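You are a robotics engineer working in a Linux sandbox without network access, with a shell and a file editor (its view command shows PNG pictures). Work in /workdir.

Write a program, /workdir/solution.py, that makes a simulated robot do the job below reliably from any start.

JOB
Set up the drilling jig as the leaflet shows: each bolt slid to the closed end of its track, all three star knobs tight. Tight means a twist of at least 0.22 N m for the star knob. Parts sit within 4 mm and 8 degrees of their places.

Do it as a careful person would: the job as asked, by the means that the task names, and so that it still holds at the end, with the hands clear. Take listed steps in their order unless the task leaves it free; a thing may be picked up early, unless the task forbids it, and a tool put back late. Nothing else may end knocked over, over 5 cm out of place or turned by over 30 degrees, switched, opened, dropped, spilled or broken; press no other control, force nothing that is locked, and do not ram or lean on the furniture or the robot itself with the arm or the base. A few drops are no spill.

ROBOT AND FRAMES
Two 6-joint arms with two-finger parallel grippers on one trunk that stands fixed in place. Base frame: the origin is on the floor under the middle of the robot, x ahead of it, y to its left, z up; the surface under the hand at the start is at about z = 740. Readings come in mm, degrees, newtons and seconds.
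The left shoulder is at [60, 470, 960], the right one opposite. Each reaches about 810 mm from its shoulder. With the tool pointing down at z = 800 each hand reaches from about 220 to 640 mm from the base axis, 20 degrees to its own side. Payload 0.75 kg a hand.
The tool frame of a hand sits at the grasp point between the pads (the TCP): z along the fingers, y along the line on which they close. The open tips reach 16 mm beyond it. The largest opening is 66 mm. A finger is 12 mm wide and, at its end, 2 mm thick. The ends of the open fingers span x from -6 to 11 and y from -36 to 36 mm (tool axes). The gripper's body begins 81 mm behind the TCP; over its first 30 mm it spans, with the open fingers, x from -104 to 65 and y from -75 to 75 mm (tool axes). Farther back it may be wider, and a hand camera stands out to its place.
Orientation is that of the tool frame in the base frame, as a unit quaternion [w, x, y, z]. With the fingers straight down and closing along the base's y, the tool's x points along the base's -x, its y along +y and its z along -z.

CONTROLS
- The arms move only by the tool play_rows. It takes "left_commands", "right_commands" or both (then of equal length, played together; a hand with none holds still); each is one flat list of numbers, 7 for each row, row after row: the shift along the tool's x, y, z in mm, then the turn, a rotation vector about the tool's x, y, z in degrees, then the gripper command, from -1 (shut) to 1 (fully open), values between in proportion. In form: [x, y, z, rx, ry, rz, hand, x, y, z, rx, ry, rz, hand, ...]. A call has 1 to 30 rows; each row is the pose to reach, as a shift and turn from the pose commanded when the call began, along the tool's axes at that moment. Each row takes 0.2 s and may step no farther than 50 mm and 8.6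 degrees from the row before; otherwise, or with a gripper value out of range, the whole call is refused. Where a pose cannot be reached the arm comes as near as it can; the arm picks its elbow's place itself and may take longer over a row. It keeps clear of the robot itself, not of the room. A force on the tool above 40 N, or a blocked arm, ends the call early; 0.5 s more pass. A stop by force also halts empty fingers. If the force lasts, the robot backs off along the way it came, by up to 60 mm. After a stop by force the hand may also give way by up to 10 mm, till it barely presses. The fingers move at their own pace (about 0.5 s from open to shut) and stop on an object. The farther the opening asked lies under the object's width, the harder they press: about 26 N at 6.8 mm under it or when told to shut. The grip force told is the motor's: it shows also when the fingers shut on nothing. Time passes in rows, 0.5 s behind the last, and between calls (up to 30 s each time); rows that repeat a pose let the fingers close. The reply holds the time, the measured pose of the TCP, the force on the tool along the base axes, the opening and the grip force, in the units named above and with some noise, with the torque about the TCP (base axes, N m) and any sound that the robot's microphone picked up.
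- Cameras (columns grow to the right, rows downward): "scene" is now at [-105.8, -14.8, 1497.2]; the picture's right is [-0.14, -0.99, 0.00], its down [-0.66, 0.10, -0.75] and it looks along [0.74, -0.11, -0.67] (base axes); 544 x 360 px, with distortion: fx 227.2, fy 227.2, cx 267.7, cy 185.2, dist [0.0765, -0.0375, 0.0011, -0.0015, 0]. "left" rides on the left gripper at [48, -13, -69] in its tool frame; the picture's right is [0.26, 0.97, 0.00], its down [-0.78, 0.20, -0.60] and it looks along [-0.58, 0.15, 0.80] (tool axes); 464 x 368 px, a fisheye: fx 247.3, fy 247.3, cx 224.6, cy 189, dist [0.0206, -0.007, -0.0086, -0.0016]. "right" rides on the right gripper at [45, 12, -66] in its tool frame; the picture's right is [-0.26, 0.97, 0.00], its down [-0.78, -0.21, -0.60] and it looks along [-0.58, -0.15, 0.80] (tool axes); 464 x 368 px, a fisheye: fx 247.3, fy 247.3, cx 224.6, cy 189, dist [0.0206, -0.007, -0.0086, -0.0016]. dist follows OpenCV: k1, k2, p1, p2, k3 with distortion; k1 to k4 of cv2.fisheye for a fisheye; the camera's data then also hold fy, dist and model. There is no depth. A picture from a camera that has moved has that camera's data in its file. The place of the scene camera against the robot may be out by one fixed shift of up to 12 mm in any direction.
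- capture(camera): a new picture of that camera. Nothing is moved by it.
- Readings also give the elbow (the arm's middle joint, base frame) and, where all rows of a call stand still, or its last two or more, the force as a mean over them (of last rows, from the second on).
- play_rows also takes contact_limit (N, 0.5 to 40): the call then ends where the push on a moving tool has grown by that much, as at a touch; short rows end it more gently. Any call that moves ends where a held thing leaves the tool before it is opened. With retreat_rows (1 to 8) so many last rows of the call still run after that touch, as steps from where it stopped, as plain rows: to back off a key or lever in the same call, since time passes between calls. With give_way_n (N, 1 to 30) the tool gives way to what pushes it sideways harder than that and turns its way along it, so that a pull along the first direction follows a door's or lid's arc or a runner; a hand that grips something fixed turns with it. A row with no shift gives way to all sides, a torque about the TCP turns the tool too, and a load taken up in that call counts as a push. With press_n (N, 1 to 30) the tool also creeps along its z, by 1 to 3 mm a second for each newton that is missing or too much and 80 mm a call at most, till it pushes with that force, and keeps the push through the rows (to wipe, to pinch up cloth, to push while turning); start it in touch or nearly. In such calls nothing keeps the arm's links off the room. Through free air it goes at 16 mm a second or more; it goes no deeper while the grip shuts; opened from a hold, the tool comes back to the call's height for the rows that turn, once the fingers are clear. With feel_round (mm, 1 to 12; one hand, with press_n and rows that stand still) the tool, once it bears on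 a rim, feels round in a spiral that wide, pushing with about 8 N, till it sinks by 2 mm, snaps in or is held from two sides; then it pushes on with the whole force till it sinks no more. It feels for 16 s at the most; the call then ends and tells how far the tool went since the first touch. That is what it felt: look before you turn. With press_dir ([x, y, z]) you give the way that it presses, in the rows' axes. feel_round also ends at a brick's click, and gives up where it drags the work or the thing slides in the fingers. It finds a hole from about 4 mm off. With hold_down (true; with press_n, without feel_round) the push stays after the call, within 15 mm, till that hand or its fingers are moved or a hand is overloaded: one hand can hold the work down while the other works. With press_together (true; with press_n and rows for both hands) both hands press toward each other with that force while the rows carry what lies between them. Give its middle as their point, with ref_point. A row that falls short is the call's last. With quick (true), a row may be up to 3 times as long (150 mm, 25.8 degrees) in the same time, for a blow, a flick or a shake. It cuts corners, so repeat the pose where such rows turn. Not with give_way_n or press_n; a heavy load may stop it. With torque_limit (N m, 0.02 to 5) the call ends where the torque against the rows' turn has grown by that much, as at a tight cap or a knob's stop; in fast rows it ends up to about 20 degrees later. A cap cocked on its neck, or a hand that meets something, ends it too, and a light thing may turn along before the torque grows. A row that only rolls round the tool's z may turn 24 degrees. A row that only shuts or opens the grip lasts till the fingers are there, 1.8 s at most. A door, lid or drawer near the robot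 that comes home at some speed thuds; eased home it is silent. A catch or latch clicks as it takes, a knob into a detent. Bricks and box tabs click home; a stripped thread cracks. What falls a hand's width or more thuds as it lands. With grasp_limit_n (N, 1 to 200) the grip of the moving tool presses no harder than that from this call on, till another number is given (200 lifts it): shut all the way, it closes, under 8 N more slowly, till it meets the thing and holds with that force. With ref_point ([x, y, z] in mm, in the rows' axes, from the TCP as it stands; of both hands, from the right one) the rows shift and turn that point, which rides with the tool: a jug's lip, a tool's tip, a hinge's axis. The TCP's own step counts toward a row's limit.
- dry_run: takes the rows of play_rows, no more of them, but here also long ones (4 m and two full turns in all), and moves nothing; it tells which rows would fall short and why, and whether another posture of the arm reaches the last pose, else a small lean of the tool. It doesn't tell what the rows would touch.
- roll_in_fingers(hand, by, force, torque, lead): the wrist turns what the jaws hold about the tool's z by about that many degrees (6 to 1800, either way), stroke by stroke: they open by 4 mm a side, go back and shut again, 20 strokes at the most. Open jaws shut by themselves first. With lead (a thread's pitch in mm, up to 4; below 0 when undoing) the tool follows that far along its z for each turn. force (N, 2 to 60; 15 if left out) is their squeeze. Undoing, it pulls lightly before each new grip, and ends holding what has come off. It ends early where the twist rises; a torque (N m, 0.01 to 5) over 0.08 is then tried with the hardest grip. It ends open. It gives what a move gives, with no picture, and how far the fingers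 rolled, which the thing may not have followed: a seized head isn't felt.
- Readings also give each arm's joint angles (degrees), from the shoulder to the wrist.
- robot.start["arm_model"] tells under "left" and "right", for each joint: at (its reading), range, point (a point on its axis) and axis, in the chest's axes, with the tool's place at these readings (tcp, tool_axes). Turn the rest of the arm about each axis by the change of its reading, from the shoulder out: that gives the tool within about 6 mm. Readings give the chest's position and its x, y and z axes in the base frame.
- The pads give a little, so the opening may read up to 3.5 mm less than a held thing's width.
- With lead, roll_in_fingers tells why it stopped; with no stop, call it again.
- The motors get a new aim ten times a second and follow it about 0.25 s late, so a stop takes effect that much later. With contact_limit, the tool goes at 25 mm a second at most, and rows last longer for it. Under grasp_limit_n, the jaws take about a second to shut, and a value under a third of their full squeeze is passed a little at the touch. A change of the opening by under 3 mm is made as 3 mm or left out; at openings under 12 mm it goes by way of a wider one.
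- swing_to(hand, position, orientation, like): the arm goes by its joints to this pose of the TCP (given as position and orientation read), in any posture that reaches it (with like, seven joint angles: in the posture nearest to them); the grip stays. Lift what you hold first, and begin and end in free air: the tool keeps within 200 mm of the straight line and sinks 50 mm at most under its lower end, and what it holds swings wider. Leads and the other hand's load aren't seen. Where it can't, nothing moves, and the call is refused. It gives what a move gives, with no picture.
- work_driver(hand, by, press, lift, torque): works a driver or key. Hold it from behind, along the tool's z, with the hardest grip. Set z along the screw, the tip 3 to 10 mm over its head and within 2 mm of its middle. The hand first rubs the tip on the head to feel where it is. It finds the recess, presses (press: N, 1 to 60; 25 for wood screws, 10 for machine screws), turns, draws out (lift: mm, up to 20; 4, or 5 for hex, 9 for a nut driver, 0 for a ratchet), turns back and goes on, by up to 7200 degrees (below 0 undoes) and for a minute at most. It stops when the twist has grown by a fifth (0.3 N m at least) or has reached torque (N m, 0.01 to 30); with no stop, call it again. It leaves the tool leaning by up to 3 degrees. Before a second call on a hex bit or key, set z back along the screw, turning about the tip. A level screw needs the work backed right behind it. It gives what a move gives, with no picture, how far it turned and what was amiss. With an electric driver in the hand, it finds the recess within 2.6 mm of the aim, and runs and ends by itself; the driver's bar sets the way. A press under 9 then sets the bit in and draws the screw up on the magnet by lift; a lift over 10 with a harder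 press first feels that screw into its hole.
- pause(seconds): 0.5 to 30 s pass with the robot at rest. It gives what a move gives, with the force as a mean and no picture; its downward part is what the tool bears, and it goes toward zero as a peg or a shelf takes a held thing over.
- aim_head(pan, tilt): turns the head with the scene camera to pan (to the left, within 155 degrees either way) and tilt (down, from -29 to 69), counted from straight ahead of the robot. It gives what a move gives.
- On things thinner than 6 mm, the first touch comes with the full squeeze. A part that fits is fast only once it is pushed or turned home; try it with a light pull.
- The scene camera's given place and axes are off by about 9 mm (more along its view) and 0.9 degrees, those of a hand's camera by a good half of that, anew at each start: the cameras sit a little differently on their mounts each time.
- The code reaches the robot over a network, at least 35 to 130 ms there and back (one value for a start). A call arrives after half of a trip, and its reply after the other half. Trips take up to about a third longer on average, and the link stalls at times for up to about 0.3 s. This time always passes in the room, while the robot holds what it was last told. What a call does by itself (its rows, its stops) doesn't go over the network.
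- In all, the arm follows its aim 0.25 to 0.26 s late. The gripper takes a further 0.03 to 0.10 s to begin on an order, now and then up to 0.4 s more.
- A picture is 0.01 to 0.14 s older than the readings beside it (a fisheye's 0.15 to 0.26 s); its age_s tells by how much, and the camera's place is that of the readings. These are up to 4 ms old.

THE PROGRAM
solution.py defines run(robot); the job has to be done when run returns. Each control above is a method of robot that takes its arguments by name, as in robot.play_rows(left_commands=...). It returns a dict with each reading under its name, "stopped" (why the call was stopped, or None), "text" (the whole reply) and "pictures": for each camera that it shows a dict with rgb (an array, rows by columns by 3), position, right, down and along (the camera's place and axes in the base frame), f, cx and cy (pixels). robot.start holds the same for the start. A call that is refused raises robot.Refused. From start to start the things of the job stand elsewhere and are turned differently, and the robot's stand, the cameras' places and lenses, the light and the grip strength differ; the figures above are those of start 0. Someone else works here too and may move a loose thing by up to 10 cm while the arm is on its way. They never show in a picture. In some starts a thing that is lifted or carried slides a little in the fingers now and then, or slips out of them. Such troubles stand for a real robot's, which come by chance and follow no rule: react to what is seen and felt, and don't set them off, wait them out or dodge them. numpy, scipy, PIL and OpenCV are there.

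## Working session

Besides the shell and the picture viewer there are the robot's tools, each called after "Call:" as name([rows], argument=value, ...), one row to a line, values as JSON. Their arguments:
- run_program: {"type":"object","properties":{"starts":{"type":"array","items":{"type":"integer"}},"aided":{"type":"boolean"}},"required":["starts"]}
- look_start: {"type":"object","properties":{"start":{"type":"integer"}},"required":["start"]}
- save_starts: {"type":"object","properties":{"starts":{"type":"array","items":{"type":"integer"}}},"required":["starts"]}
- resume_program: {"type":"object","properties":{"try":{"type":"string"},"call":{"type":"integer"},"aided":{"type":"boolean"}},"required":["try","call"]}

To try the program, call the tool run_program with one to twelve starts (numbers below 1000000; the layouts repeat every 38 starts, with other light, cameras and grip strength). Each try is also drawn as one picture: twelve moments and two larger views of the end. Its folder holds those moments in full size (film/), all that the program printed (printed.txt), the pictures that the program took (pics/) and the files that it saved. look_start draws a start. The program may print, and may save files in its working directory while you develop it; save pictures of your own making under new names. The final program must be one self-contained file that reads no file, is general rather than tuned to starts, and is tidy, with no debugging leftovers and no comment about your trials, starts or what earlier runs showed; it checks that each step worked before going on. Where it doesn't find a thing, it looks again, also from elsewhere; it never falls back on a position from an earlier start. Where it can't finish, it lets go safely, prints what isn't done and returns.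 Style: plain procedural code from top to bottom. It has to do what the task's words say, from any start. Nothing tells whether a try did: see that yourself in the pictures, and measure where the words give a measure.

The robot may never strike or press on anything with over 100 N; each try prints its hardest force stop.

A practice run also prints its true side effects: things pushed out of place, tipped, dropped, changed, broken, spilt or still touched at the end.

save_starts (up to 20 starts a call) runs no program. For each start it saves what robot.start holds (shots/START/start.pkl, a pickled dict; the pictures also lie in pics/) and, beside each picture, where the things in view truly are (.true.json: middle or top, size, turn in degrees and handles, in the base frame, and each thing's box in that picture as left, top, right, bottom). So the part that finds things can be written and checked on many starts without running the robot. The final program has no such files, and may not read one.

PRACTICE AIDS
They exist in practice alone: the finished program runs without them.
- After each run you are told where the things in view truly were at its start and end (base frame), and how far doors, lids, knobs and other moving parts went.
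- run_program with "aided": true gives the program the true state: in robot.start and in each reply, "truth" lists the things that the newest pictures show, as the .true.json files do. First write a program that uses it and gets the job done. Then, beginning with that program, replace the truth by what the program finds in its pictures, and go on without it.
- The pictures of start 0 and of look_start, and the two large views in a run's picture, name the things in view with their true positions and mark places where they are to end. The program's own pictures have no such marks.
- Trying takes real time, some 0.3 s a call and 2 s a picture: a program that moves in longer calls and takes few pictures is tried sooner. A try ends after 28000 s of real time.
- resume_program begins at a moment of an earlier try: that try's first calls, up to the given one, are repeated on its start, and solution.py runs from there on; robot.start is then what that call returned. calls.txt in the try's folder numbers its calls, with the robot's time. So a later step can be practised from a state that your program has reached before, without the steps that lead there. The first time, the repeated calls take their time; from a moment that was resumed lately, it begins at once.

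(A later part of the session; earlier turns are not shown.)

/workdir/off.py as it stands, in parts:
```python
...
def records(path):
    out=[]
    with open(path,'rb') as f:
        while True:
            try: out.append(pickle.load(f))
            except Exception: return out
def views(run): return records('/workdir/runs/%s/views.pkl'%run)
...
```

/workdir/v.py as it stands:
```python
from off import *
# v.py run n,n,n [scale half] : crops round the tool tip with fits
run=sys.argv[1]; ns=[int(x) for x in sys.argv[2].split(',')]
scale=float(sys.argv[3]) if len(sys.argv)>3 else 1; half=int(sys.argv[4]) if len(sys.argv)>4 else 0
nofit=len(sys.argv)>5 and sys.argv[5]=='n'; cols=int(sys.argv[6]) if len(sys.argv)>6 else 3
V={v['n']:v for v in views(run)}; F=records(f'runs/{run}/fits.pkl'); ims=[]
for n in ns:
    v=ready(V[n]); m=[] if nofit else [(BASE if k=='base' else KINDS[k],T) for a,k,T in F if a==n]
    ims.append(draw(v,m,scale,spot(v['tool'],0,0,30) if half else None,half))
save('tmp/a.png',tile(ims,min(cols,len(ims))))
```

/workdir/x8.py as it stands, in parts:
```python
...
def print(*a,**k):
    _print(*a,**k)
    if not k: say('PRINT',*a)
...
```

Call:
run_program(starts=[82,84,85,86,87,91,92,94,95,96,98,102], aided=true)

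```text
start 82: the program ran to its end; ended at 1195 s after 747 calls; force stops 0; side effects: none; picture: runs/042_start82/film.png
truly, at the start (base frame, mm): jig base middle [474.0, 27.0, 753.0], turned 50.0 degrees; backing insert middle [583.0, -403.0, 750.0], turned -46.0 degrees; jig fence middle [500.0, -219.0, 765.0], turned -180.0 degrees; fence stop middle [497.0, -319.0, 760.0], turned -128.0 degrees; track bolt middle [436.0, 296.0, 769.0], turned -113.0 degrees; track bolt middle [515.0, 273.0, 769.0], turned -90.0 degrees; track bolt middle [567.0, 270.0, 769.0], turned 50.0 degrees; star knob middle [455.0, 345.0, 767.0], turned 114.0 degrees; star knob middle [515.0, 348.0, 767.0], turned 90.0 degrees; star knob middle [620.0, 374.0, 767.0], turned 106.0 degrees; knob board middle [515.0, 310.0, 744.0], turned -90.0 degrees; fence board middle [500.0, -270.0, 761.0], turned -90.0 degrees
truly, at the end (base frame, mm): jig base middle [387.0, 72.0, 753.0], turned 79.0 degrees; backing insert middle [432.0, 83.0, 761.0], turned -11.0 degrees; jig fence middle [339.0, 81.0, 781.0], turned 79.0 degrees; fence stop middle [363.0, 36.0, 792.0], turned 78.0 degrees; star knob middle [301.0, -14.0, 801.0], turned -136.0 degrees; star knob middle [338.0, 182.0, 802.0], turned -7.0 degrees; star knob middle [356.0, 36.0, 834.0], turned 160.0 degrees; knob board middle [515.0, 310.0, 744.0], turned -90.0 degrees; fence board middle [500.0, -270.0, 761.0], turned -90.0 degrees
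Trouble: the knob is not where it was
The jig is set up.

start 84: the program ran to its end; ended at 1396 s after 833 calls; force stops 0; side effects: none; picture: runs/042_start84/film.png
truly, at the start (base frame, mm): jig base middle [555.0, 72.0, 753.0], turned -176.0 degrees; backing insert middle [554.0, -410.0, 745.0], turned -126.0 degrees; jig fence middle [550.0, -219.0, 765.0], turned -180.0 degrees; fence stop middle [435.0, -377.0, 756.0], turned -23.0 degrees; track bolt middle [496.0, 241.0, 769.0], turned -102.0 degrees; track bolt middle [565.0, 273.0, 769.0], turned -90.0 degrees; track bolt middle [640.0, 273.0, 769.0], turned -90.0 degrees; star knob middle [461.0, 337.0, 767.0], turned -26.0 degrees; star knob middle [560.0, 334.0, 767.0], turned -86.0 degrees; star knob middle [636.0, 331.0, 767.0], turned -87.0 degrees; knob board middle [565.0, 310.0, 744.0], turned -90.0 degrees; fence board middle [550.0, -270.0, 761.0], turned -90.0 degrees
truly, at the end (base frame, mm): jig base middle [441.0, 77.0, 753.0], turned -107.0 degrees; backing insert middle [396.0, 70.0, 760.0], turned 163.0 degrees; jig fence middle [488.0, 64.0, 782.0], turned -107.0 degrees; fence stop middle [468.0, 111.0, 792.0], turned -109.0 degrees; star knob middle [478.0, -38.0, 802.0], turned 41.0 degrees; star knob middle [535.0, 154.0, 802.0], turned -173.0 degrees; star knob middle [475.0, 109.0, 834.0], turned 86.0 degrees; knob board middle [562.0, 320.0, 744.0], turned -93.0 degrees; fence board middle [550.0, -270.0, 761.0], turned -90.0 degrees
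Trouble: no bolt can be brought to its place
The jig is set up.

start 85: the program ran to its end; ended at 1626 s after 956 calls; force stops 0; side effects: none; picture: runs/042_start85/film.png
truly, at the start (base frame, mm): jig base middle [452.0, -85.0, 753.0], turned -92.0 degrees; backing insert middle [481.0, -478.0, 753.0], turned -117.0 degrees; jig fence middle [504.0, -320.0, 765.0], turned 176.0 degrees; fence stop middle [604.0, -464.0, 756.0], turned -3.0 degrees; track bolt middle [393.0, 235.0, 760.0], turned -92.0 degrees; track bolt middle [523.0, 192.0, 769.0], turned -180.0 degrees; track bolt middle [594.0, 170.0, 769.0], turned -94.0 degrees; star knob middle [449.0, 220.0, 767.0], turned -172.0 degrees; star knob middle [523.0, 249.0, 767.0], turned 86.0 degrees; star knob middle [598.0, 244.0, 767.0], turned 86.0 degrees; fence board middle [501.0, -370.0, 761.0], turned -94.0 degrees; knob board middle [521.0, 212.0, 744.0], turned -94.0 degrees; leaflet middle [794.0, -52.0, 873.0], turned -91.0 degrees
truly, at the end (base frame, mm): jig base middle [397.0, 3.0, 753.0], turned -91.0 degrees; backing insert middle [354.0, -16.0, 760.0], turned 179.0 degrees; jig fence middle [445.0, 3.0, 782.0], turned -91.0 degrees; fence stop middle [413.0, 42.0, 792.0], turned -90.0 degrees; star knob middle [466.0, 102.0, 802.0], turned 115.0 degrees; star knob middle [463.0, -98.0, 802.0], turned 109.0 degrees; star knob middle [420.0, 42.0, 834.0], turned -67.0 degrees; fence board middle [504.0, -371.0, 761.0], turned -93.0 degrees; knob board middle [521.0, 223.0, 744.0], turned -96.0 degrees
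Trouble: no insert can be brought to its place
Trouble: no insert can be brought to its place
Trouble: no insert can be brought to its place
Trouble: no insert can be brought to its place
Trouble: the right arm was stopped (stopped in row 5 (right hand): the held thing left the tool; the commanded pose is now the measured one)
The jig is set up.

start 86: the program ran to its end; ended at 1602 s after 1028 calls; force stops 0; side effects: none; picture: runs/042_start86/film.png
truly, at the start (base frame, mm): jig base middle [511.0, -37.0, 753.0], turned 180.0 degrees; backing insert middle [392.0, -375.0, 753.0], turned 70.0 degrees; jig fence middle [500.0, -219.0, 765.0], turned -180.0 degrees; fence stop middle [600.0, -406.0, 751.0], turned -41.0 degrees; track bolt middle [455.0, 264.0, 769.0], turned 14.0 degrees; track bolt middle [515.0, 273.0, 769.0], turned -90.0 degrees; track bolt middle [590.0, 289.0, 769.0], turned 68.0 degrees; star knob middle [391.0, 369.0, 758.0], turned -1.0 degrees; star knob middle [512.0, 358.0, 767.0], turned -142.0 degrees; star knob middle [590.0, 363.0, 767.0], turned -4.0 degrees; knob board middle [515.0, 310.0, 744.0], turned -90.0 degrees; fence board middle [500.0, -270.0, 761.0], turned -90.0 degrees
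truly, at the end (base frame, mm): jig base middle [404.0, 48.0, 753.0], turned -99.0 degrees; backing insert middle [360.0, 35.0, 760.0], turned -9.0 degrees; jig fence middle [452.0, 41.0, 782.0], turned -99.0 degrees; fence stop middle [427.0, 85.0, 792.0], turned -100.0 degrees; star knob middle [433.0, 84.0, 834.0], turned -139.0 degrees; star knob middle [455.0, -61.0, 802.0], turned -136.0 degrees; star knob middle [487.0, 137.0, 802.0], turned 163.0 degrees; knob board middle [515.0, 310.0, 744.0], turned -90.0 degrees; fence board middle [500.0, -270.0, 761.0], turned -90.0 degrees
Trouble: the fence has slid in the fingers
Trouble: the knob is not where it was
The jig is set up.

start 87: the program ran to its end; ended at 2054 s after 1034 calls; force stops 0; side effects: none; picture: runs/042_start87/film.png
truly, at the start (base frame, mm): jig base middle [485.0, -57.0, 753.0], turned 124.0 degrees; backing insert middle [428.0, -480.0, 754.0], turned -166.0 degrees; jig fence middle [510.0, -308.0, 765.0], turned -178.0 degrees; fence stop middle [507.0, -443.0, 760.0], turned 60.0 degrees; track bolt middle [392.0, 184.0, 760.0], turned -13.0 degrees; track bolt middle [515.0, 173.0, 769.0], turned -90.0 degrees; track bolt middle [590.0, 173.0, 769.0], turned -90.0 degrees; star knob middle [447.0, 218.0, 767.0], turned 125.0 degrees; star knob middle [521.0, 268.0, 767.0], turned 37.0 degrees; star knob middle [590.0, 248.0, 767.0], turned 90.0 degrees; knob board middle [515.0, 210.0, 744.0], turned -90.0 degrees; fence board middle [488.0, -370.0, 761.0], turned -84.0 degrees
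truly, at the end (base frame, mm): jig base middle [417.0, -80.0, 753.0], turned 103.0 degrees; backing insert middle [431.0, -480.0, 765.0], turned -167.0 degrees; jig fence middle [510.0, -305.0, 765.0], turned -179.0 degrees; fence stop middle [507.0, -439.0, 760.0], turned 59.0 degrees; track bolt middle [392.0, 184.0, 760.0], turned -13.0 degrees; track bolt middle [515.0, 173.0, 769.0], turned -90.0 degrees; track bolt middle [590.0, 173.0, 769.0], turned -90.0 degrees; star knob middle [447.0, 218.0, 767.0], turned 125.0 degrees; star knob middle [521.0, 268.0, 767.0], turned 37.0 degrees; star knob middle [590.0, 248.0, 767.0], turned 90.0 degrees; fence board middle [488.0, -366.0, 761.0], turned -85.0 degrees; knob board middle [515.0, 210.0, 744.0], turned -90.0 degrees
Trouble: the insert is not where it was
Trouble: no insert can be brought to its place
Trouble: no insert can be brought to its place
Trouble: no insert can be brought to its place
Trouble: no insert can be brought to its place
Trouble: no insert can be brought to its place
Trouble: no insert can be brought to its place
Trouble: no insert can be brought to its place
Trouble: no insert can be brought to its place
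Trouble: no insert can be brought to its place
Trouble: no insert can be brought to its place
Trouble: no insert can be brought to its place
Trouble: no insert can be brought to its place
Trouble: no insert can be brought to its place
Trouble: no insert can be brought to its place
Trouble: no insert can be brought to its place
Trouble: no insert can be brought to its place
Trouble: no insert can be brought to its place
Trouble: no insert can be brought to its place
Trouble: no insert can be brought to its place
Not done: the insert, the first bolt, the second bolt, the fence, the first knob, the second knob, the third bolt, the stop, the third knob

start 91: the program ran to its end; ended at 1232 s after 808 calls; force stops 0; side effects: none; picture: runs/042_start91/film.png
truly, at the start (base frame, mm): jig base middle [442.0, 193.0, 753.0], turned 172.0 degrees; backing insert middle [321.0, -210.0, 754.0], turned -68.0 degrees; jig fence middle [450.0, -119.0, 765.0], turned -180.0 degrees; fence stop middle [476.0, -312.0, 751.0], turned -68.0 degrees; track bolt middle [385.0, 340.0, 769.0], turned -142.0 degrees; track bolt middle [465.0, 397.0, 769.0], turned 67.0 degrees; track bolt middle [544.0, 371.0, 769.0], turned -88.0 degrees; star knob middle [345.0, 452.0, 758.0], turned 21.0 degrees; star knob middle [408.0, 424.0, 767.0], turned -94.0 degrees; star knob middle [570.0, 466.0, 767.0], turned 70.0 degrees; knob board middle [467.0, 406.0, 744.0], turned -88.0 degrees; fence board middle [450.0, -170.0, 761.0], turned -90.0 degrees
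truly, at the end (base frame, mm): jig base middle [383.0, 130.0, 753.0], turned -129.0 degrees; backing insert middle [339.0, 141.0, 760.0], turned -129.0 degrees; jig fence middle [420.0, 100.0, 782.0], turned -130.0 degrees; fence stop middle [421.0, 151.0, 792.0], turned -131.0 degrees; star knob middle [426.0, 147.0, 834.0], turned -158.0 degrees; star knob middle [499.0, 164.0, 802.0], turned 14.0 degrees; star knob middle [372.0, 10.0, 802.0], turned 163.0 degrees; knob board middle [468.0, 406.0, 744.0], turned -88.0 degrees; fence board middle [450.0, -170.0, 761.0], turned -90.0 degrees; plywood spacer middle [99.0, -853.0, 931.0], turned 92.0 degrees
The jig is set up.

start 92: the program ran to its end; ended at 1613 s after 1019 calls; force stops 0; side effects: none; picture: runs/042_start92/film.png
truly, at the start (base frame, mm): jig base middle [514.0, 26.0, 753.0], turned -54.0 degrees; backing insert middle [407.0, -426.0, 745.0], turned 135.0 degrees; jig fence middle [529.0, -229.0, 765.0], turned 6.0 degrees; fence stop middle [519.0, -406.0, 751.0], turned -32.0 degrees; track bolt middle [409.0, 307.0, 769.0], turned 70.0 degrees; track bolt middle [515.0, 273.0, 769.0], turned -90.0 degrees; track bolt middle [600.0, 296.0, 769.0], turned -107.0 degrees; star knob middle [418.0, 394.0, 758.0], turned -98.0 degrees; star knob middle [486.0, 329.0, 767.0], turned -54.0 degrees; star knob middle [590.0, 348.0, 767.0], turned 90.0 degrees; knob board middle [515.0, 310.0, 744.0], turned -90.0 degrees; fence board middle [500.0, -270.0, 761.0], turned -90.0 degrees
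truly, at the end (base frame, mm): jig base middle [384.0, 24.0, 753.0], turned -79.0 degrees; backing insert middle [347.0, -4.0, 760.0], turned -169.0 degrees; jig fence middle [431.0, 33.0, 782.0], turned -80.0 degrees; fence stop middle [392.0, 66.0, 792.0], turned -80.0 degrees; star knob middle [470.0, -62.0, 802.0], turned -73.0 degrees; star knob middle [432.0, 135.0, 802.0], turned -178.0 degrees; star knob middle [399.0, 67.0, 834.0], turned -115.0 degrees; knob board middle [515.0, 310.0, 744.0], turned -90.0 degrees; fence board middle [500.0, -270.0, 761.0], turned -90.0 degrees
Trouble: the fence does not go down to its seat
Trouble: the first bolt is not in its track
Trouble: the knob is not where it was
The jig is set up.

start 94: the program ran to its end; ended at 1253 s after 751 calls; force stops 0; side effects: none; picture: runs/042_start94/film.png
truly, at the start (base frame, mm): jig base middle [484.0, 54.0, 753.0], turned 34.0 degrees; backing insert middle [524.0, -369.0, 754.0], turned 56.0 degrees; jig fence middle [512.0, -221.0, 765.0], turned 178.0 degrees; fence stop middle [645.0, -396.0, 755.0], turned -139.0 degrees; track bolt middle [440.0, 273.0, 769.0], turned -90.0 degrees; track bolt middle [515.0, 273.0, 769.0], turned -90.0 degrees; track bolt middle [566.0, 283.0, 769.0], turned -16.0 degrees; star knob middle [440.0, 348.0, 767.0], turned 90.0 degrees; star knob middle [507.0, 326.0, 767.0], turned 180.0 degrees; star knob middle [600.0, 365.0, 767.0], turned -172.0 degrees; knob board middle [515.0, 310.0, 744.0], turned -90.0 degrees; fence board middle [510.0, -271.0, 761.0], turned -92.0 degrees
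truly, at the end (base frame, mm): jig base middle [373.0, 16.0, 753.0], turned 86.0 degrees; backing insert middle [417.0, 33.0, 761.0], turned -4.0 degrees; jig fence middle [326.0, 19.0, 781.0], turned 85.0 degrees; fence stop middle [354.0, -23.0, 792.0], turned 84.0 degrees; star knob middle [297.0, -79.0, 801.0], turned 114.0 degrees; star knob middle [347.0, -23.0, 834.0], turned -132.0 degrees; star knob middle [313.0, 120.0, 802.0], turned -16.0 degrees; knob board middle [515.0, 310.0, 744.0], turned -90.0 degrees; fence board middle [510.0, -271.0, 761.0], turned -92.0 degrees
Trouble: the right arm was stopped (stopped in row 5 (right hand): the held thing left the tool; the commanded pose is now the measured one)
The jig is set up.

start 95: the program ran to its end; ended at 1881 s after 1181 calls; force stops 1, the hardest at 42 N; side effects: none; picture: runs/042_start95/film.png
truly, at the start (base frame, mm): jig base middle [510.0, 10.0, 753.0], turned 99.0 degrees; backing insert middle [624.0, -309.0, 754.0], turned -103.0 degrees; jig fence middle [500.0, -219.0, 765.0], turned -180.0 degrees; fence stop middle [573.0, -405.0, 751.0], turned 60.0 degrees; track bolt middle [372.0, 372.0, 745.0], turned -26.0 degrees; track bolt middle [515.0, 273.0, 769.0], turned -90.0 degrees; track bolt middle [590.0, 273.0, 769.0], turned -90.0 degrees; star knob middle [440.0, 348.0, 767.0], turned 90.0 degrees; star knob middle [502.0, 359.0, 767.0], turned 110.0 degrees; star knob middle [618.0, 379.0, 767.0], turned -104.0 degrees; knob board middle [515.0, 310.0, 744.0], turned -90.0 degrees
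truly, at the end (base frame, mm): jig base middle [395.0, 63.0, 753.0], turned 72.0 degrees; backing insert middle [440.0, 69.0, 761.0], turned -108.0 degrees; jig fence middle [349.0, 78.0, 781.0], turned 72.0 degrees; fence stop middle [367.0, 30.0, 792.0], turned 70.0 degrees; star knob middle [360.0, 179.0, 802.0], turned -34.0 degrees; star knob middle [299.0, -12.0, 801.0], turned -19.0 degrees; star knob middle [360.0, 32.0, 834.0], turned 3.0 degrees; knob board middle [518.0, 308.0, 744.0], turned -90.0 degrees; fence board middle [500.0, -270.0, 761.0], turned -90.0 degrees
Trouble: the knob is not where it was
Trouble: the knob is not where it was
The jig is set up.

start 96: the program ran to its end; ended at 1593 s after 967 calls; force stops 1, the hardest at 40 N; side effects: none; picture: runs/042_start96/film.png
truly, at the start (base frame, mm): jig base middle [528.0, 46.0, 753.0], turned 5.0 degrees; backing insert middle [452.0, -362.0, 745.0], turned -73.0 degrees; jig fence middle [500.0, -169.0, 765.0], turned -180.0 degrees; fence stop middle [561.0, -366.0, 751.0], turned -133.0 degrees; track bolt middle [391.0, 366.0, 760.0], turned -131.0 degrees; track bolt middle [502.0, 333.0, 769.0], turned 54.0 degrees; track bolt middle [590.0, 323.0, 769.0], turned -90.0 degrees; star knob middle [430.0, 499.0, 758.0], turned 75.0 degrees; star knob middle [454.0, 298.0, 767.0], turned -7.0 degrees; star knob middle [642.0, 500.0, 758.0], turned 91.0 degrees; knob board middle [515.0, 360.0, 744.0], turned -90.0 degrees; fence board middle [500.0, -220.0, 761.0], turned -90.0 degrees
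truly, at the end (base frame, mm): jig base middle [389.0, 90.0, 753.0], turned 87.0 degrees; backing insert middle [432.0, 107.0, 760.0], turned -93.0 degrees; jig fence middle [341.0, 92.0, 782.0], turned 87.0 degrees; fence stop middle [372.0, 50.0, 792.0], turned 86.0 degrees; star knob middle [317.0, -7.0, 802.0], turned 22.0 degrees; star knob middle [326.0, 193.0, 802.0], turned -38.0 degrees; star knob middle [365.0, 51.0, 834.0], turned -6.0 degrees; knob board middle [516.0, 360.0, 744.0], turned -90.0 degrees; fence board middle [522.0, -230.0, 761.0], turned -90.0 degrees
Trouble: the left arm was stopped (stopped in row 4 (left hand): the force on the tool passed its limit at 40 N (the readings are from after the stop); the commanded pose is now the measured one)
The jig is set up.

start 98: the program ran to its end; ended at 1567 s after 942 calls; force stops 0; side effects: none; picture: runs/042_start98/film.png
truly, at the start (base frame, mm): jig base middle [456.0, 63.0, 753.0], turned -167.0 degrees; backing insert middle [351.0, -260.0, 754.0], turned -129.0 degrees; jig fence middle [450.0, -169.0, 765.0], turned -180.0 degrees; fence stop middle [365.0, -360.0, 751.0], turned 10.0 degrees; track bolt middle [390.0, 323.0, 769.0], turned -90.0 degrees; track bolt middle [443.0, 313.0, 769.0], turned -69.0 degrees; track bolt middle [540.0, 323.0, 769.0], turned -90.0 degrees; star knob middle [363.0, 407.0, 767.0], turned -77.0 degrees; star knob middle [465.0, 398.0, 767.0], turned 90.0 degrees; star knob middle [525.0, 494.0, 758.0], turned -74.0 degrees; knob board middle [465.0, 360.0, 744.0], turned -90.0 degrees; fence board middle [450.0, -220.0, 761.0], turned -90.0 degrees
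truly, at the end (base frame, mm): jig base middle [409.0, 82.0, 753.0], turned -131.0 degrees; backing insert middle [365.0, 95.0, 760.0], turned -131.0 degrees; jig fence middle [446.0, 51.0, 782.0], turned -131.0 degrees; fence stop middle [448.0, 103.0, 792.0], turned -131.0 degrees; star knob middle [395.0, -37.0, 802.0], turned -111.0 degrees; star knob middle [526.0, 113.0, 802.0], turned -137.0 degrees; star knob middle [453.0, 98.0, 834.0], turned -115.0 degrees; knob board middle [465.0, 360.0, 744.0], turned -90.0 degrees; fence board middle [450.0, -220.0, 761.0], turned -90.0 degrees
Trouble: the insert is not where it was
Trouble: the left arm was stopped (stopped in row 18 (left hand): the held thing left the tool; the commanded pose is now the measured one)
The jig is set up.

start 102: the program ran to its end; ended at 1384 s after 849 calls; force stops 0; side effects: none; picture: runs/042_start102/film.png
truly, at the start (base frame, mm): jig base middle [464.0, -46.0, 753.0], turned -93.0 degrees; backing insert middle [605.0, -527.0, 745.0], turned 145.0 degrees; jig fence middle [500.0, -319.0, 765.0], turned 180.0 degrees; fence stop middle [629.0, -428.0, 760.0], turned -49.0 degrees; track bolt middle [422.0, 251.0, 769.0], turned -30.0 degrees; track bolt middle [515.0, 173.0, 769.0], turned -90.0 degrees; track bolt middle [590.0, 172.0, 769.0], turned -90.0 degrees; star knob middle [391.0, 154.0, 758.0], turned 62.0 degrees; star knob middle [515.0, 248.0, 767.0], turned 90.0 degrees; star knob middle [613.0, 355.0, 758.0], turned -110.0 degrees; knob board middle [515.0, 210.0, 744.0], turned -90.0 degrees
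truly, at the end (base frame, mm): jig base middle [374.0, -64.0, 753.0], turned -66.0 degrees; backing insert middle [344.0, -99.0, 760.0], turned 114.0 degrees; jig fence middle [418.0, -44.0, 782.0], turned -66.0 degrees; fence stop middle [373.0, -20.0, 792.0], turned -66.0 degrees; star knob middle [396.0, 55.0, 802.0], turned -48.0 degrees; star knob middle [476.0, -128.0, 802.0], turned -101.0 degrees; star knob middle [379.0, -18.0, 834.0], turned 26.0 degrees; fence board middle [500.0, -370.0, 761.0], turned -90.0 degrees; knob board middle [515.0, 210.0, 744.0], turned -90.0 degrees
The jig is set up.
```

```bash
cd /workdir; for s in 82 84 85 86 91 92 94 95 96 98 102; do grep "   true" runs/042_start$s/notes.txt | tail -1; done; grep -c CRASH runs/042*/notes.txt | grep -v ":0"; for s in 87 85; do echo == $s; grep -v "checkpoint\|  base \[" runs/042_start$s/notes.txt | head -42 | cut -c1-190; done
```

```text
[746 1190s]    true insert [ 19 -42  21] -90 1; fence [ 0 49 41] 0 1; stop [-40  17  52] -1 1; bolt [99 69 39] 175 1; bolt [-40  23  71] 89 1; knob [-101   68   61] 145 1; knob [99 69 62] -86 1; knob [-41  24  94] 81 1;
[831 1388s]    true insert [ 20 -41  20] -90 0; fence [-1 49 42] 0 0; stop [-40  16  52] -2 0; bolt [-41  23  71] 84 0; bolt [-101   67   39] 174 0; bolt [99 69 39] -5 0; knob [99 69 62] 148 0; knob [-101   67   62] -66 0; knob [-41  23  94] -167 0;
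[955 1622s]    true insert [ 20 -43  20] -90 0; fence [-1 48 42] 0 0; stop [-39  15  52] 1 0; bolt [-100   67   39] -5 0; bolt [100  68  39] -6 0; bolt [-39  22  71] 85 0; knob [-100   67   62] -154 0; knob [100  68  62] -160 0; knob [-39  22  94] 24 0;
[1027 1597s]    true insert [ 20 -41  20] 90 0; fence [-1 49 42] 0 0; stop [-40  17  52] -1 0; bolt [100  67  39] 175 0; bolt [-40  23  71] 84 0; knob [-40  23  94] -40 0; knob [100  67  62] -37 0; knob [-101   68   62] -98 0;
[806 1224s]    true insert [ 19 -41  20] 0 0; fence [ 0 48 42] -1 0; stop [-40  16  52] -2 0; bolt [-40  23  71] 83 0; bolt [-99  69  39] -6 0; bolt [100  67  39] -6 0; knob [-40  23  94] -29 0; knob [-99  69  62] 143 0; knob [100  67  62] -68 0;
[1018 1609s]    true insert [ 20 -42  20] -90 0; fence [ 0 48 42] -1 0; stop [-40  16  52] -1 0; bolt [101  68  39] 174 0; bolt [-100   68   39] -5 0; bolt [-39  23  71] -97 0; knob [101  68  62] 6 0; knob [-100   68   62] -99 0; knob [-39  23  94] -36 0;
[750 1248s]    true insert [ 20 -43  21] -90 1; fence [ 0 47 41] -1 1; stop [-40  16  52] -2 1; bolt [100  67  39] 174 1; bolt [-40  23  71] 83 1; bolt [-100   68   37] 174 1; knob [-100   69   61] 28 1; knob [-41  23  94] 142 1; knob [100  67  62] -102 1;
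[1180 1877s]    true insert [ 20 -41  21] -180 1; fence [ 0 48 41] 0 1; stop [-40  16  52] -2 1; bolt [-40  24  70] -99 1; bolt [100  69  39] 175 1; bolt [-101   67   37] -5 1; knob [100  69  62] -106 1; knob [-101   68   61] -91 1; knob [-40  24  94] -69 1;
[966 1588s]    true insert [ 19 -42  20] -180 0; fence [-1 48 42] 0 0; stop [-41  15  52] -1 0; bolt [-40  22  71] 87 0; bolt [-101   67   39] -5 0; knob [-101   67   62] -65 0; knob [100  68  62] -125 0; knob [-40  22  94] -93 0;
[940 1559s]    true insert [ 19 -42  20] 0 0; fence [-1 48 42] 0 0; stop [-41  16  52] 0 0; bolt [-100   68   39] -6 0; bolt [-41  23  71] -96 0; bolt [99 68 39] -6 0; knob [99 68 62] 20 0; knob [-100   68   62] -6 0; knob [-41  23  94] 16 0;
[847 1371s]    true insert [ 20 -42  20] -180 0; fence [ 0 48 42] 0 0; stop [-41  17  52] 0 0; bolt [-100   68   39] -6 0; bolt [100  67  39] -4 0; bolt [-40  23  71] 86 0; knob [-100   68   62] 18 0; knob [100  67  62] -35 0; knob [-40  23  94] 92 0;
== 87
[27 72s] scene twice [-0.3 -0.4 -0.6 -0.   0.  -0.1]
[39 91s] parts fe 0.67 kn 0.77 kn 0.73 kn 0.50 bo 0.55 bo 0.47 bo 0.46
[52 117s] parts fe 0.67 kn 0.77 kn 0.73 kn 0.50 bo 0.55 bo 0.47 bo 0.46 st 0.79 in 0.37
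[52 117s] place cost 7.08 staying 13.05
[52 117s] drag [488.3 -61.7 740. ] 123.14 -> [414.  -81.7 740. ] 103.14
[62 144s]  lag [ 5.6 -2.6  3.9  1.  -0.7 -0.6]
[67 151s]  dragged to [418.8 -84.1 740. ] 101.73
[67 151s] place cost 4.89 staying 5.03
[67 151s] STEP the insert
[67 151s] take insert right cost 3.68 grip 3 lean 3.81 to None
[69 158s]  loose insert True [ 425.4 -483.3  747.4] moved [ 4.8  2.7  2.6 -3.5 -7.3  1.8] m 0.42 tilt 6.86
[79 171s]  took False w 65.9
[79 171s] take insert right cost 3.24 grip 4 lean 3.15 to None
[81 173s]  loose insert False [ 425.4 -483.3  747.4] moved [-0. -0. -0. -0.  0. -0.] m 0.42 tilt 6.86
[83 178s]  loose insert False [ 425.4 -483.3  747.4] moved [-0. -0. -0. -0.  0. -0.] m 0.42 tilt 6.86
[83 178s] PRINT Trouble: the insert is not where it was
[94 197s] parts fe 0.67 kn 0.77 kn 0.73 kn 0.50 bo 0.55 bo 0.47 bo 0.46 st 0.79
[106 216s] parts fe 0.67 kn 0.77 kn 0.73 kn 0.50 bo 0.55 bo 0.47 bo 0.46 st 0.79
[120 247s] parts fe 0.67 kn 0.77 kn 0.73 kn 0.50 bo 0.55 bo 0.47 bo 0.46 st 0.79
[133 272s] parts fe 0.67 kn 0.77 kn 0.73 kn 0.50 bo 0.55 bo 0.47 bo 0.46 st 0.79
[133 272s] place cost 4.89 staying 5.03
[133 272s] STEP the insert
[133 272s] PRINT Trouble: no insert can be brought to its place
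[144 296s] parts fe 0.67 kn 0.77 kn 0.73 kn 0.50 bo 0.55 bo 0.47 bo 0.46 st 0.79
[156 316s] parts fe 0.67 kn 0.77 kn 0.73 kn 0.50 bo 0.55 bo 0.47 bo 0.46 st 0.79
[170 345s] parts fe 0.67 kn 0.77 kn 0.73 kn 0.50 bo 0.55 bo 0.47 bo 0.46 st 0.79
[183 370s] parts fe 0.67 kn 0.77 kn 0.73 kn 0.50 bo 0.55 bo 0.47 bo 0.46 st 0.79
[183 370s] place cost 4.89 staying 5.03
[183 370s] STEP the insert
[183 370s] PRINT Trouble: no insert can be brought to its place
[194 395s] parts fe 0.67 kn 0.77 kn 0.73 kn 0.50 bo 0.55 bo 0.47 bo 0.46 st 0.79
[206 414s] parts fe 0.67 kn 0.77 kn 0.73 kn 0.50 bo 0.55 bo 0.47 bo 0.46 st 0.79
[220 444s] parts fe 0.67 kn 0.77 kn 0.73 kn 0.50 bo 0.55 bo 0.47 bo 0.46 st 0.79
[233 469s] parts fe 0.67 kn 0.77 kn 0.73 kn 0.50 bo 0.55 bo 0.47 bo 0.46 st 0.79
[233 469s] place cost 4.89 staying 5.02
[233 469s] STEP the insert
[233 469s] PRINT Trouble: no insert can be brought to its place
[244 494s] parts fe 0.67 kn 0.77 kn 0.73 kn 0.50 bo 0.55 bo 0.47 bo 0.46 st 0.79
[256 513s] parts fe 0.67 kn 0.77 kn 0.73 kn 0.50 bo 0.55 bo 0.47 bo 0.46 st 0.79
[270 543s] parts fe 0.67 kn 0.77 kn 0.73 kn 0.50 bo 0.55 bo 0.47 bo 0.46 st 0.79
[283 568s] parts fe 0.67 kn 0.77 kn 0.73 kn 0.50 bo 0.55 bo 0.47 bo 0.46 st 0.79
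[283 568s] place cost 5.19 staying 5.02
== 85
[28 81s] scene twice [-0.1 -1.4  1.6  0.  -0.  -0.1]
[40 99s] parts fe 0.57 kn 0.80 kn 0.70 kn 0.65 bo 0.58 bo 0.50 bo 0.47
[53 126s] parts fe 0.57 kn 0.80 kn 0.70 kn 0.65 bo 0.58 bo 0.50 bo 0.47 st 0.50
[67 156s] parts fe 0.57 kn 0.80 kn 0.70 kn 0.65 bo 0.58 bo 0.50 bo 0.47 st 0.50
[67 156s] place cost 6.88 staying 10.96
[67 156s] drag [453.6 -77.5 740. ] -91.03 -> [396.  -17.5 740. ] -91.03
[78 190s]  lag [ 4.9 -2.2  1.4 -1.  -0.7  0.4]
[95 216s] parts fe 0.57 kn 0.80 kn 0.70 kn 0.65 bo 0.58 bo 0.50 bo 0.47 st 0.50
[108 239s] parts fe 0.57 kn 0.80 kn 0.70 kn 0.65 bo 0.58 bo 0.50 bo 0.47 st 0.50
[122 268s] parts fe 0.57 kn 0.80 kn 0.70 kn 0.65 bo 0.58 bo 0.50 bo 0.47 st 0.50
[122 268s]  dragged to [396.5 -12.5 740. ] -90.26
[122 268s] place cost 7.8 staying 5.27
[122 268s] STEP the insert
[122 268s] PRINT Trouble: no insert can be brought to its place
[137 297s] parts fe 0.57 kn 0.80 kn 0.70 kn 0.65 bo 0.58 bo 0.50 bo 0.47 st 0.50
[150 320s] parts fe 0.57 kn 0.80 kn 0.70 kn 0.65 bo 0.58 bo 0.50 bo 0.47 st 0.50
[164 349s] parts fe 0.57 kn 0.80 kn 0.70 kn 0.65 bo 0.58 bo 0.50 bo 0.47 st 0.50
[164 349s] place cost 7.48 staying 5.26
[164 349s] STEP the insert
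[164 349s] PRINT Trouble: no insert can be brought to its place
[179 378s] parts fe 0.57 kn 0.80 kn 0.70 kn 0.65 bo 0.58 bo 0.50 bo 0.47 st 0.50
[192 401s] parts fe 0.57 kn 0.80 kn 0.70 kn 0.65 bo 0.58 bo 0.50 bo 0.47 st 0.50
[206 430s] parts fe 0.57 kn 0.80 kn 0.70 kn 0.65 bo 0.58 bo 0.50 bo 0.47 st 0.50
[206 430s] place cost 7.43 staying 5.25
[206 430s] STEP the insert
[206 430s] PRINT Trouble: no insert can be brought to its place
[221 460s] parts fe 0.57 kn 0.80 kn 0.70 kn 0.65 bo 0.58 bo 0.50 bo 0.47 st 0.50
[234 482s] parts fe 0.57 kn 0.80 kn 0.70 kn 0.65 bo 0.58 bo 0.50 bo 0.47 st 0.50
[248 510s] parts fe 0.57 kn 0.80 kn 0.70 kn 0.65 bo 0.58 bo 0.50 bo 0.47 st 0.50
[248 510s] place cost 7.48 staying 5.26
[248 510s] STEP the insert
[248 510s] PRINT Trouble: no insert can be brought to its place
[263 540s] parts fe 0.57 kn 0.80 kn 0.70 kn 0.65 bo 0.58 bo 0.50 bo 0.47 st 0.50
[276 562s] parts fe 0.57 kn 0.80 kn 0.70 kn 0.65 bo 0.58 bo 0.50 bo 0.47 st 0.50 in 0.36
[276 562s] place cost 5.78 staying 5.25
[276 562s] STEP the insert
[276 562s] take insert right cost 7.07 grip 2 lean 7.24 to None
[278 572s]  loose insert True [ 486.8 -470.6  751. ] moved [  2.9   2.2   5.9   6.5 -16.9  -2.7] m 0.71 tilt 13.49
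[278 572s]  took False w 65.9
[278 572s] take insert right cost 0.11 grip 3 lean 13.49 to None
[280 574s]  loose insert True [ 487.1 -468.9  750.1] moved [ 0.9  0.4 -1.2  0.8  5.8 -0.1] m 0.58 tilt 8.26
[286 582s]  took True w 49.1
```

```bash
cd /workdir; python v.py 042_start87 69,81,83 1.3 0 y 3; cp tmp/a.png tmp/b.png; python v.py 042_start85 278,280,45 1.3 0 y 3; python - <<'E'
from off import *
a=cv2.imread('tmp/b.png');b=cv2.imread('tmp/a.png');cv2.imwrite('tmp/a.png',np.r_[a,b])
for r in records('runs/042_start87/log.pkl'):
    if 68<=r[0]<=79:
        d=r[3]; print(r[0],r[1],d.get('right_position'),d.get('right_ft_force'),d.get('right_width'))
for run,ns in (('042_start87',(69,81)),('042_start85',(278,))):
  V={v['n']:v for v in views(run)}
  for n in ns: print([ (t['name'],t['centre'],t['yaw'],t['tilt']) for t in V[n]['truth'] if 'insert' in t['name'] or 'fence b' in t['name']])
E
```

```text
68 play_rows [426.8, -482.8, 801.8] [0.3, -0.5, 2.9] 65.9
69 capture None None None
70 play_rows [430.0, -477.3, 785.0] [6.2, -0.4, -3.7] 65.9
71 play_rows [430.2, -477.0, 784.9] [5.1, -1.1, -2.7] 65.9
72 play_rows [426.9, -477.0, 782.7] [6.5, 0.8, -3.4] 65.9
73 play_rows [431.5, -477.2, 785.7] [-1.6, 0.7, -2.4] 65.9
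74 play_rows [429.4, -477.0, 781.7] [0.6, 1.1, 1.8] 65.9
75 play_rows [430.2, -476.2, 765.8] [-4.5, -2.4, 16.8] 65.9
76 play_rows [430.4, -476.1, 766.3] [-1.1, -1.0, 4.2] 65.9
77 play_rows [433.0, -477.4, 766.7] [-0.9, -1.7, 0.4] 9.9
78 play_rows [432.8, -477.2, 766.7] [0.5, 0.6, 0.3] 65.9
79 play_rows [432.5, -479.3, 803.4] [0.0, 0.6, -5.6] 65.9
[('backing insert', [428.0, -480.0, 754.0], -166.0, 19), ('fence board', [488.0, -370.0, 761.0], -84.0, 0)]
[('backing insert', [431.0, -480.0, 765.0], -167.0, 90), ('fence board', [488.0, -366.0, 761.0], -85.0, 0)]
[('backing insert', [481.0, -478.0, 753.0], -117.0, 13), ('fence board', [501.0, -370.0, 761.0], -94.0, 0)]
```

View /workdir/tmp/a.png

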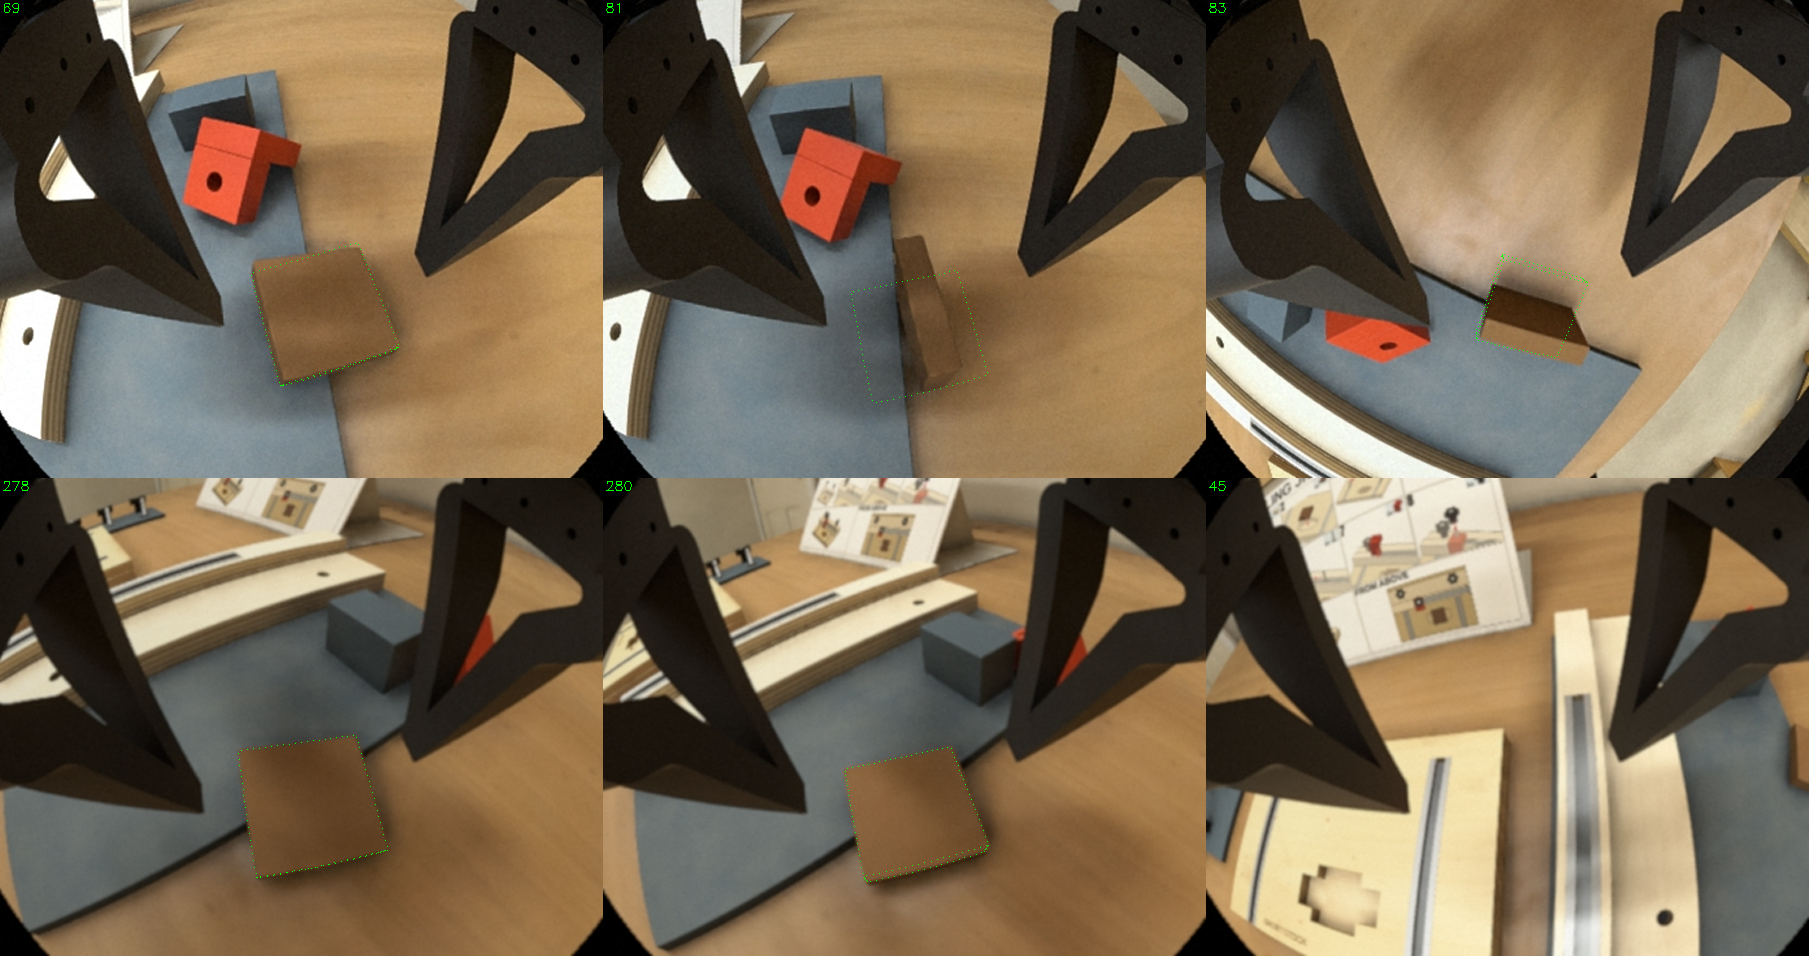

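```bash
cd /workdir; f(){ echo "== $1"; grep -v "checkpoint\|  base \[\|  sink\|  twist\|  stroke" runs/042_start$1/notes.txt | grep -B$3 -A$4 "$2" | cut -c1-170; }; f 84 "no bolt can" 9 5; f 85 "<play" 3 6; f 94 "<play.*left the" 3 6; f 98 "<play.*left the" 3 7; f 95 "<play.*force" 5 4; f 96 "<play.*force" 5 3
```

```text
== 84
[544 914s]    fence [-0.2  1.   0.3  0.   0.  -0.3] 0.65
[544 914s]  knob [ 0.3 -1.1 -0.6  0.3  0.6 47.5] 0.71 [0.1 0.3]
[547 920s]   hold [-1.2  1.5  1.4  1.5  0.6  0.3] pull 0.7 idle 0.12
[549 930s]   <play_rows> stopped in row 24 (left hand): the torque grew by the amount asked 
[553 934s]    fence [-0.2  1.   0.3  0.   0.1 -0.3] 0.64
[553 934s]  knob [ 0.3 -1.1 -0.9  0.   0.6 -9. ] 0.72 [0.2 0.3]
[553 934s]  tight -0.35
[554 936s]    true insert [ 20 -42  20] -90 0; fence [-1 48 42] 0 0; bolt [-100   68   39] 171 0; bolt [99 68 39] -5 0; knob [99 68 62] 148 0; knob [-100   68   62] -69 0
[554 936s] STEP the third bolt
[554 936s] PRINT Trouble: no bolt can be brought to its place
[558 944s]    fence [-0.4  0.6  0.   0.  -0.  -0.3] 0.68
[566 955s] parts fe 0.72 kn 0.68 kn 0.78 kn 0.72 bo 0.54 bo 0.59 st 0.82 in 0.91
[578 976s] parts fe 0.72 kn 0.68 kn 0.78 kn 0.72 bo 0.54 bo 0.59 st 0.82 in 0.91 bo 0.48
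[578 976s] STEP the third bolt
[578 976s] take bolt left cost 9.0 grip 79 lean 42.86 to (array([ 387., -110.,  740.]), 0)
== 85
[587 1008s]    fence [ 0.2  4.   0.   0.  -0.1  0.2] 0.73
[587 1008s]  knob [ 0.3 -1.3 -1.2 -0.6 -1.2 -5.7] 0.63 [0.3 3. ]
[589 1011s]   hold [-0.3 -0.  -3.2 -0.2 -0.2  0.3] pull 0.7 idle 0.1
[591 1019s]   <play_rows> stopped in row 18 (right hand): the torque grew by the amount asked 
[596 1024s]    fence [ 0.2  4.1  0.   0.  -0.1  0.2] 0.7
[596 1024s]  knob [ 0.  -0.9 -1.3 -0.7 -0.6 18.8] 0.6 [0.1 3.6]
[596 1024s]  tight -3.64
[601 1040s]  laid [-0.1  0.5 -0.   0.1 -0.  -0. ] 0.73 -0.45
[601 1040s]  laid [-0.3  0.6 -0.1  0.1 -0.  -0. ] 0.73 -0.56
[601 1040s]    true insert [ 20 -42  20] -90 0; fence [ 0 48 42] 0 0; bolt [-99  69  38] -1 0; bolt [101  68  39] -6 0; knob [101  68  62] -161 0;
--
[681 1164s]    fence [0.  1.  0.1 0.1 0.1 0.1] 0.73
[681 1164s]  knob [-0.2 -0.5 -0.9 -0.   0.6 20.2] 0.68 [-0.1  0.3]
[684 1169s]   hold [ 0.9 -0.4  3.3  0.7 -0.1  0.5] pull 0.7 idle 0.08
[686 1178s]   <play_rows> stopped in row 24 (left hand): the torque grew by the amount asked 
[690 1182s]    fence [0.1 0.8 0.1 0.1 0.  0. ] 0.71
[690 1182s]  knob [-0.1 -0.4 -1.   0.   0.8 25.2] 0.73 [-0.   0.3]
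[690 1182s]  tight -0.29
[691 1185s]    true insert [ 19 -42  20] -90 0; fence [ 0 48 42] 0 0; bolt [-100   68   39] -6 0; bolt [100  67  39] -6 0; knob [-100   68   62] -155 0; knob [100  67  62
[691 1185s] STEP the third bolt
[691 1185s] take bolt left cost 5.13 grip 16 lean 12.77 to (array([349.,  50., 766.]), 0)
--
[775 1312s] STEP the stop
[775 1312s] take stop right cost 4.88 grip 65 lean 13.44 to None
[779 1329s]  loose stop True [ 610.6 -453.1  756.2] moved [ 2.5  1.3  0.5  0.4  1.7 -1.9] m 0.66 tilt 31.14
[784 1336s]   <play_rows> stopped in row 5 (right hand): the held thing left the tool 
[784 1336s] PRINT Trouble: the right arm was stopped (stopped in row 5 (right hand): the held thing left the tool; the commanded pose is now the measured one)
[789 1348s]    fence [-0.2  0.6 -0.1  0.  -0.  -0. ] 0.75
[798 1364s] parts fe 0.82 kn 0.80 kn 0.79 kn 0.78 bo 0.58 bo 0.42 bo 0.70 in 0.58 st 0.76
[798 1364s] STEP the third bolt
[798 1364s] push 0 0.51 2.0
[802 1379s]    fence [-0.2  0.8 -0.   0.2 -0.1 -0.1] 0.73
--
[942 1599s]    stop [ 0.7 -0.3 -0.3  0.1 -0.1  1. ] 0.78
[942 1599s]  knob [ 0.8  0.3 -0.3  0.5  0.8 13.5] 0.7 [ 1.4 -0. ]
[946 1605s]   hold [-0.8  0.8 -1.8  0.1  0.   0.1] pull 2.15 idle 0.1
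[948 1614s]   <play_rows> stopped in row 24 (left hand): the torque grew by the amount asked 
[954 1619s]    fence [-0.1  0.6  0.1  0.1 -0.   0.1] 0.67
[954 1619s]    stop [ 0.6  0.  -0.3  0.1 -0.1  0.8] 0.69
[954 1619s]  knob [-0.2  0.2 -0.7  0.2  0.7 22.9] 0.7 [0.4 0.2]
[954 1619s]  tight 0.37
[955 1622s]    true insert [ 20 -43  20] -90 0; fence [-1 48 42] 0 0; stop [-39  15  52] 1 0; bolt [-100   67   39] -5 0; bolt [100  68  39] -6 0; bolt [-39  22  71] 85 0
[955 1622s] cpu 145.93
== 94
[577 941s] take stop right cost 5.4 grip 67 lean 8.86 to (array([ 430.2, -233.1,  760.1]), 44)
[580 952s]  loose stop True [ 643.5 -394.6  758.2] moved [-1.6 -3.8  2.5 -1.  -0.4  0. ] m 0.91 tilt 55.18
[585 959s]  took True w 35.2
[586 960s]   <play_rows> stopped in row 5 (right hand): the held thing left the tool 
[586 960s] PRINT Trouble: the right arm was stopped (stopped in row 5 (right hand): the held thing left the tool; the commanded pose is now the measured one)
[591 973s]    fence [-0.1  0.4 -0.1  0.2  0.  -0.4] 0.71
[600 988s] parts fe 0.62 kn 0.74 kn 0.81 kn 0.81 bo 0.56 bo 0.73 bo 0.64 in 0.69 st 0.73
[600 988s] STEP the third bolt
[600 988s] push 1 0.51 2.0
[602 994s]    fence [-0.2  0.6 -0.2  0.1 -0.  -0.3] 0.64
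== 98
[237 504s] take insert left cost 4.19 grip 0 lean 29.96 to None
[241 519s]  loose insert True [478.5 -67.5 742.3] moved [-3.9 -0.2 -4.7  7.8 -1.   0.8] m 0.41 tilt 7.94
[246 526s]  took True w 48.8
[247 531s]   <play_rows> stopped in row 18 (left hand): the held thing left the tool 
[247 531s] PRINT Trouble: the left arm was stopped (stopped in row 18 (left hand): the held thing left the tool; the commanded pose is now the measured one)
[259 548s] parts fe 0.61 kn 0.78 kn 0.74 kn 0.71 bo 0.62 bo 0.61 bo 0.52 st 0.75 in 0.61
[259 548s] place cost 5.6 staying 5.66
[259 548s] STEP the insert
[259 548s] take insert left cost 0.0 grip 3 lean 0.91 to None
[261 555s]  loose insert True [399.   57.  770.4] moved [ 0.1 -1.6 -1.5  0.2 -0.9 -0.1] m 0.78 tilt 0.16
[265 561s]  took True w 48.8
== 95
[389 624s]  NOSE [-2.1  6.4  1.6 -0.7]
[413 664s]  FEED 6.4/1.6(1.4,7.0) 5.0/1.7(-1.0,7.0) 5.0/1.7(0.6,7.0) 5.2/1.7(0.4,7.0) 5.1/1.6(1.0,7.0) 5.2/1.6(0.1,7.0) 5.1/1.5(0.6,7.0) 5.1/1.4(0.6,7.0) 5.4/1.6(2.0,7.0)
[414 664s]  NOSE [-2.2 12.6  1.6 -0.3]
[422 678s]  FOLLOW 12.6/1.6(2.2,7.3) 11.7/1.6(2.2,7.3) 12.7/1.7(2.5,7.3) 14.3/1.7(3.1,7.3) 15.4/1.7(2.9,7.3) 16.4/1.5(2.8,7.3) 17.3/1.4(3.4,7.3) 18.0/1.7(2.8,7.3)
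[423 678s]  NOSE [-1.   8.8  1.7 -0.5]
[424 680s]   <play_rows> stopped in row 4 (left hand): the force on the tool passed its limit at 42 N (the readings are from after the stop) 
[430 688s]  BACK [-0.4 -4.6  3.7  0.8]
[433 692s]  load bolt w 6.2 moved [-0. -0.  0.  0.  0.  0.] m 0.1
[448 707s]  stood [  2.1   0.8  -0.    0.1  -0.1 -10.4] 0.46 w 44.3
[453 712s]  stood [-4.2  1.6 -0.  -0.   0.  -1. ] 0.34 w 6.2
== 96
[290 477s]  in track [ 0.   1.3  0.   0.5  0.  -0. ] 0.53
[290 477s]    true insert [ 20 -41  20] -180 1; bolt [-99  69  36] -1 1; bolt [99 68 38] -180 1;
[290 477s] place cost 15.11 staying 43.32
[290 477s] drag [402.8 166.7 740. ] -5.16 -> [387.   46.7 740. ] 34.84
[300 501s]  lag [-29.5  -0.8  -3.1   2.2   1.3  -3.9]
[301 503s]   <play_rows> stopped in row 4 (left hand): the force on the tool passed its limit at 40 N (the readings are from after the stop) 
[301 503s] PRINT Trouble: the left arm was stopped (stopped in row 4 (left hand): the force on the tool passed its limit at 40 N (the readings are from after the stop); t
[309 520s] place cost 14.46 staying 29.5
[309 520s] drag [362.8  33.2 740. ] 29.66 -> [372.   73.2 740. ] 69.66
```

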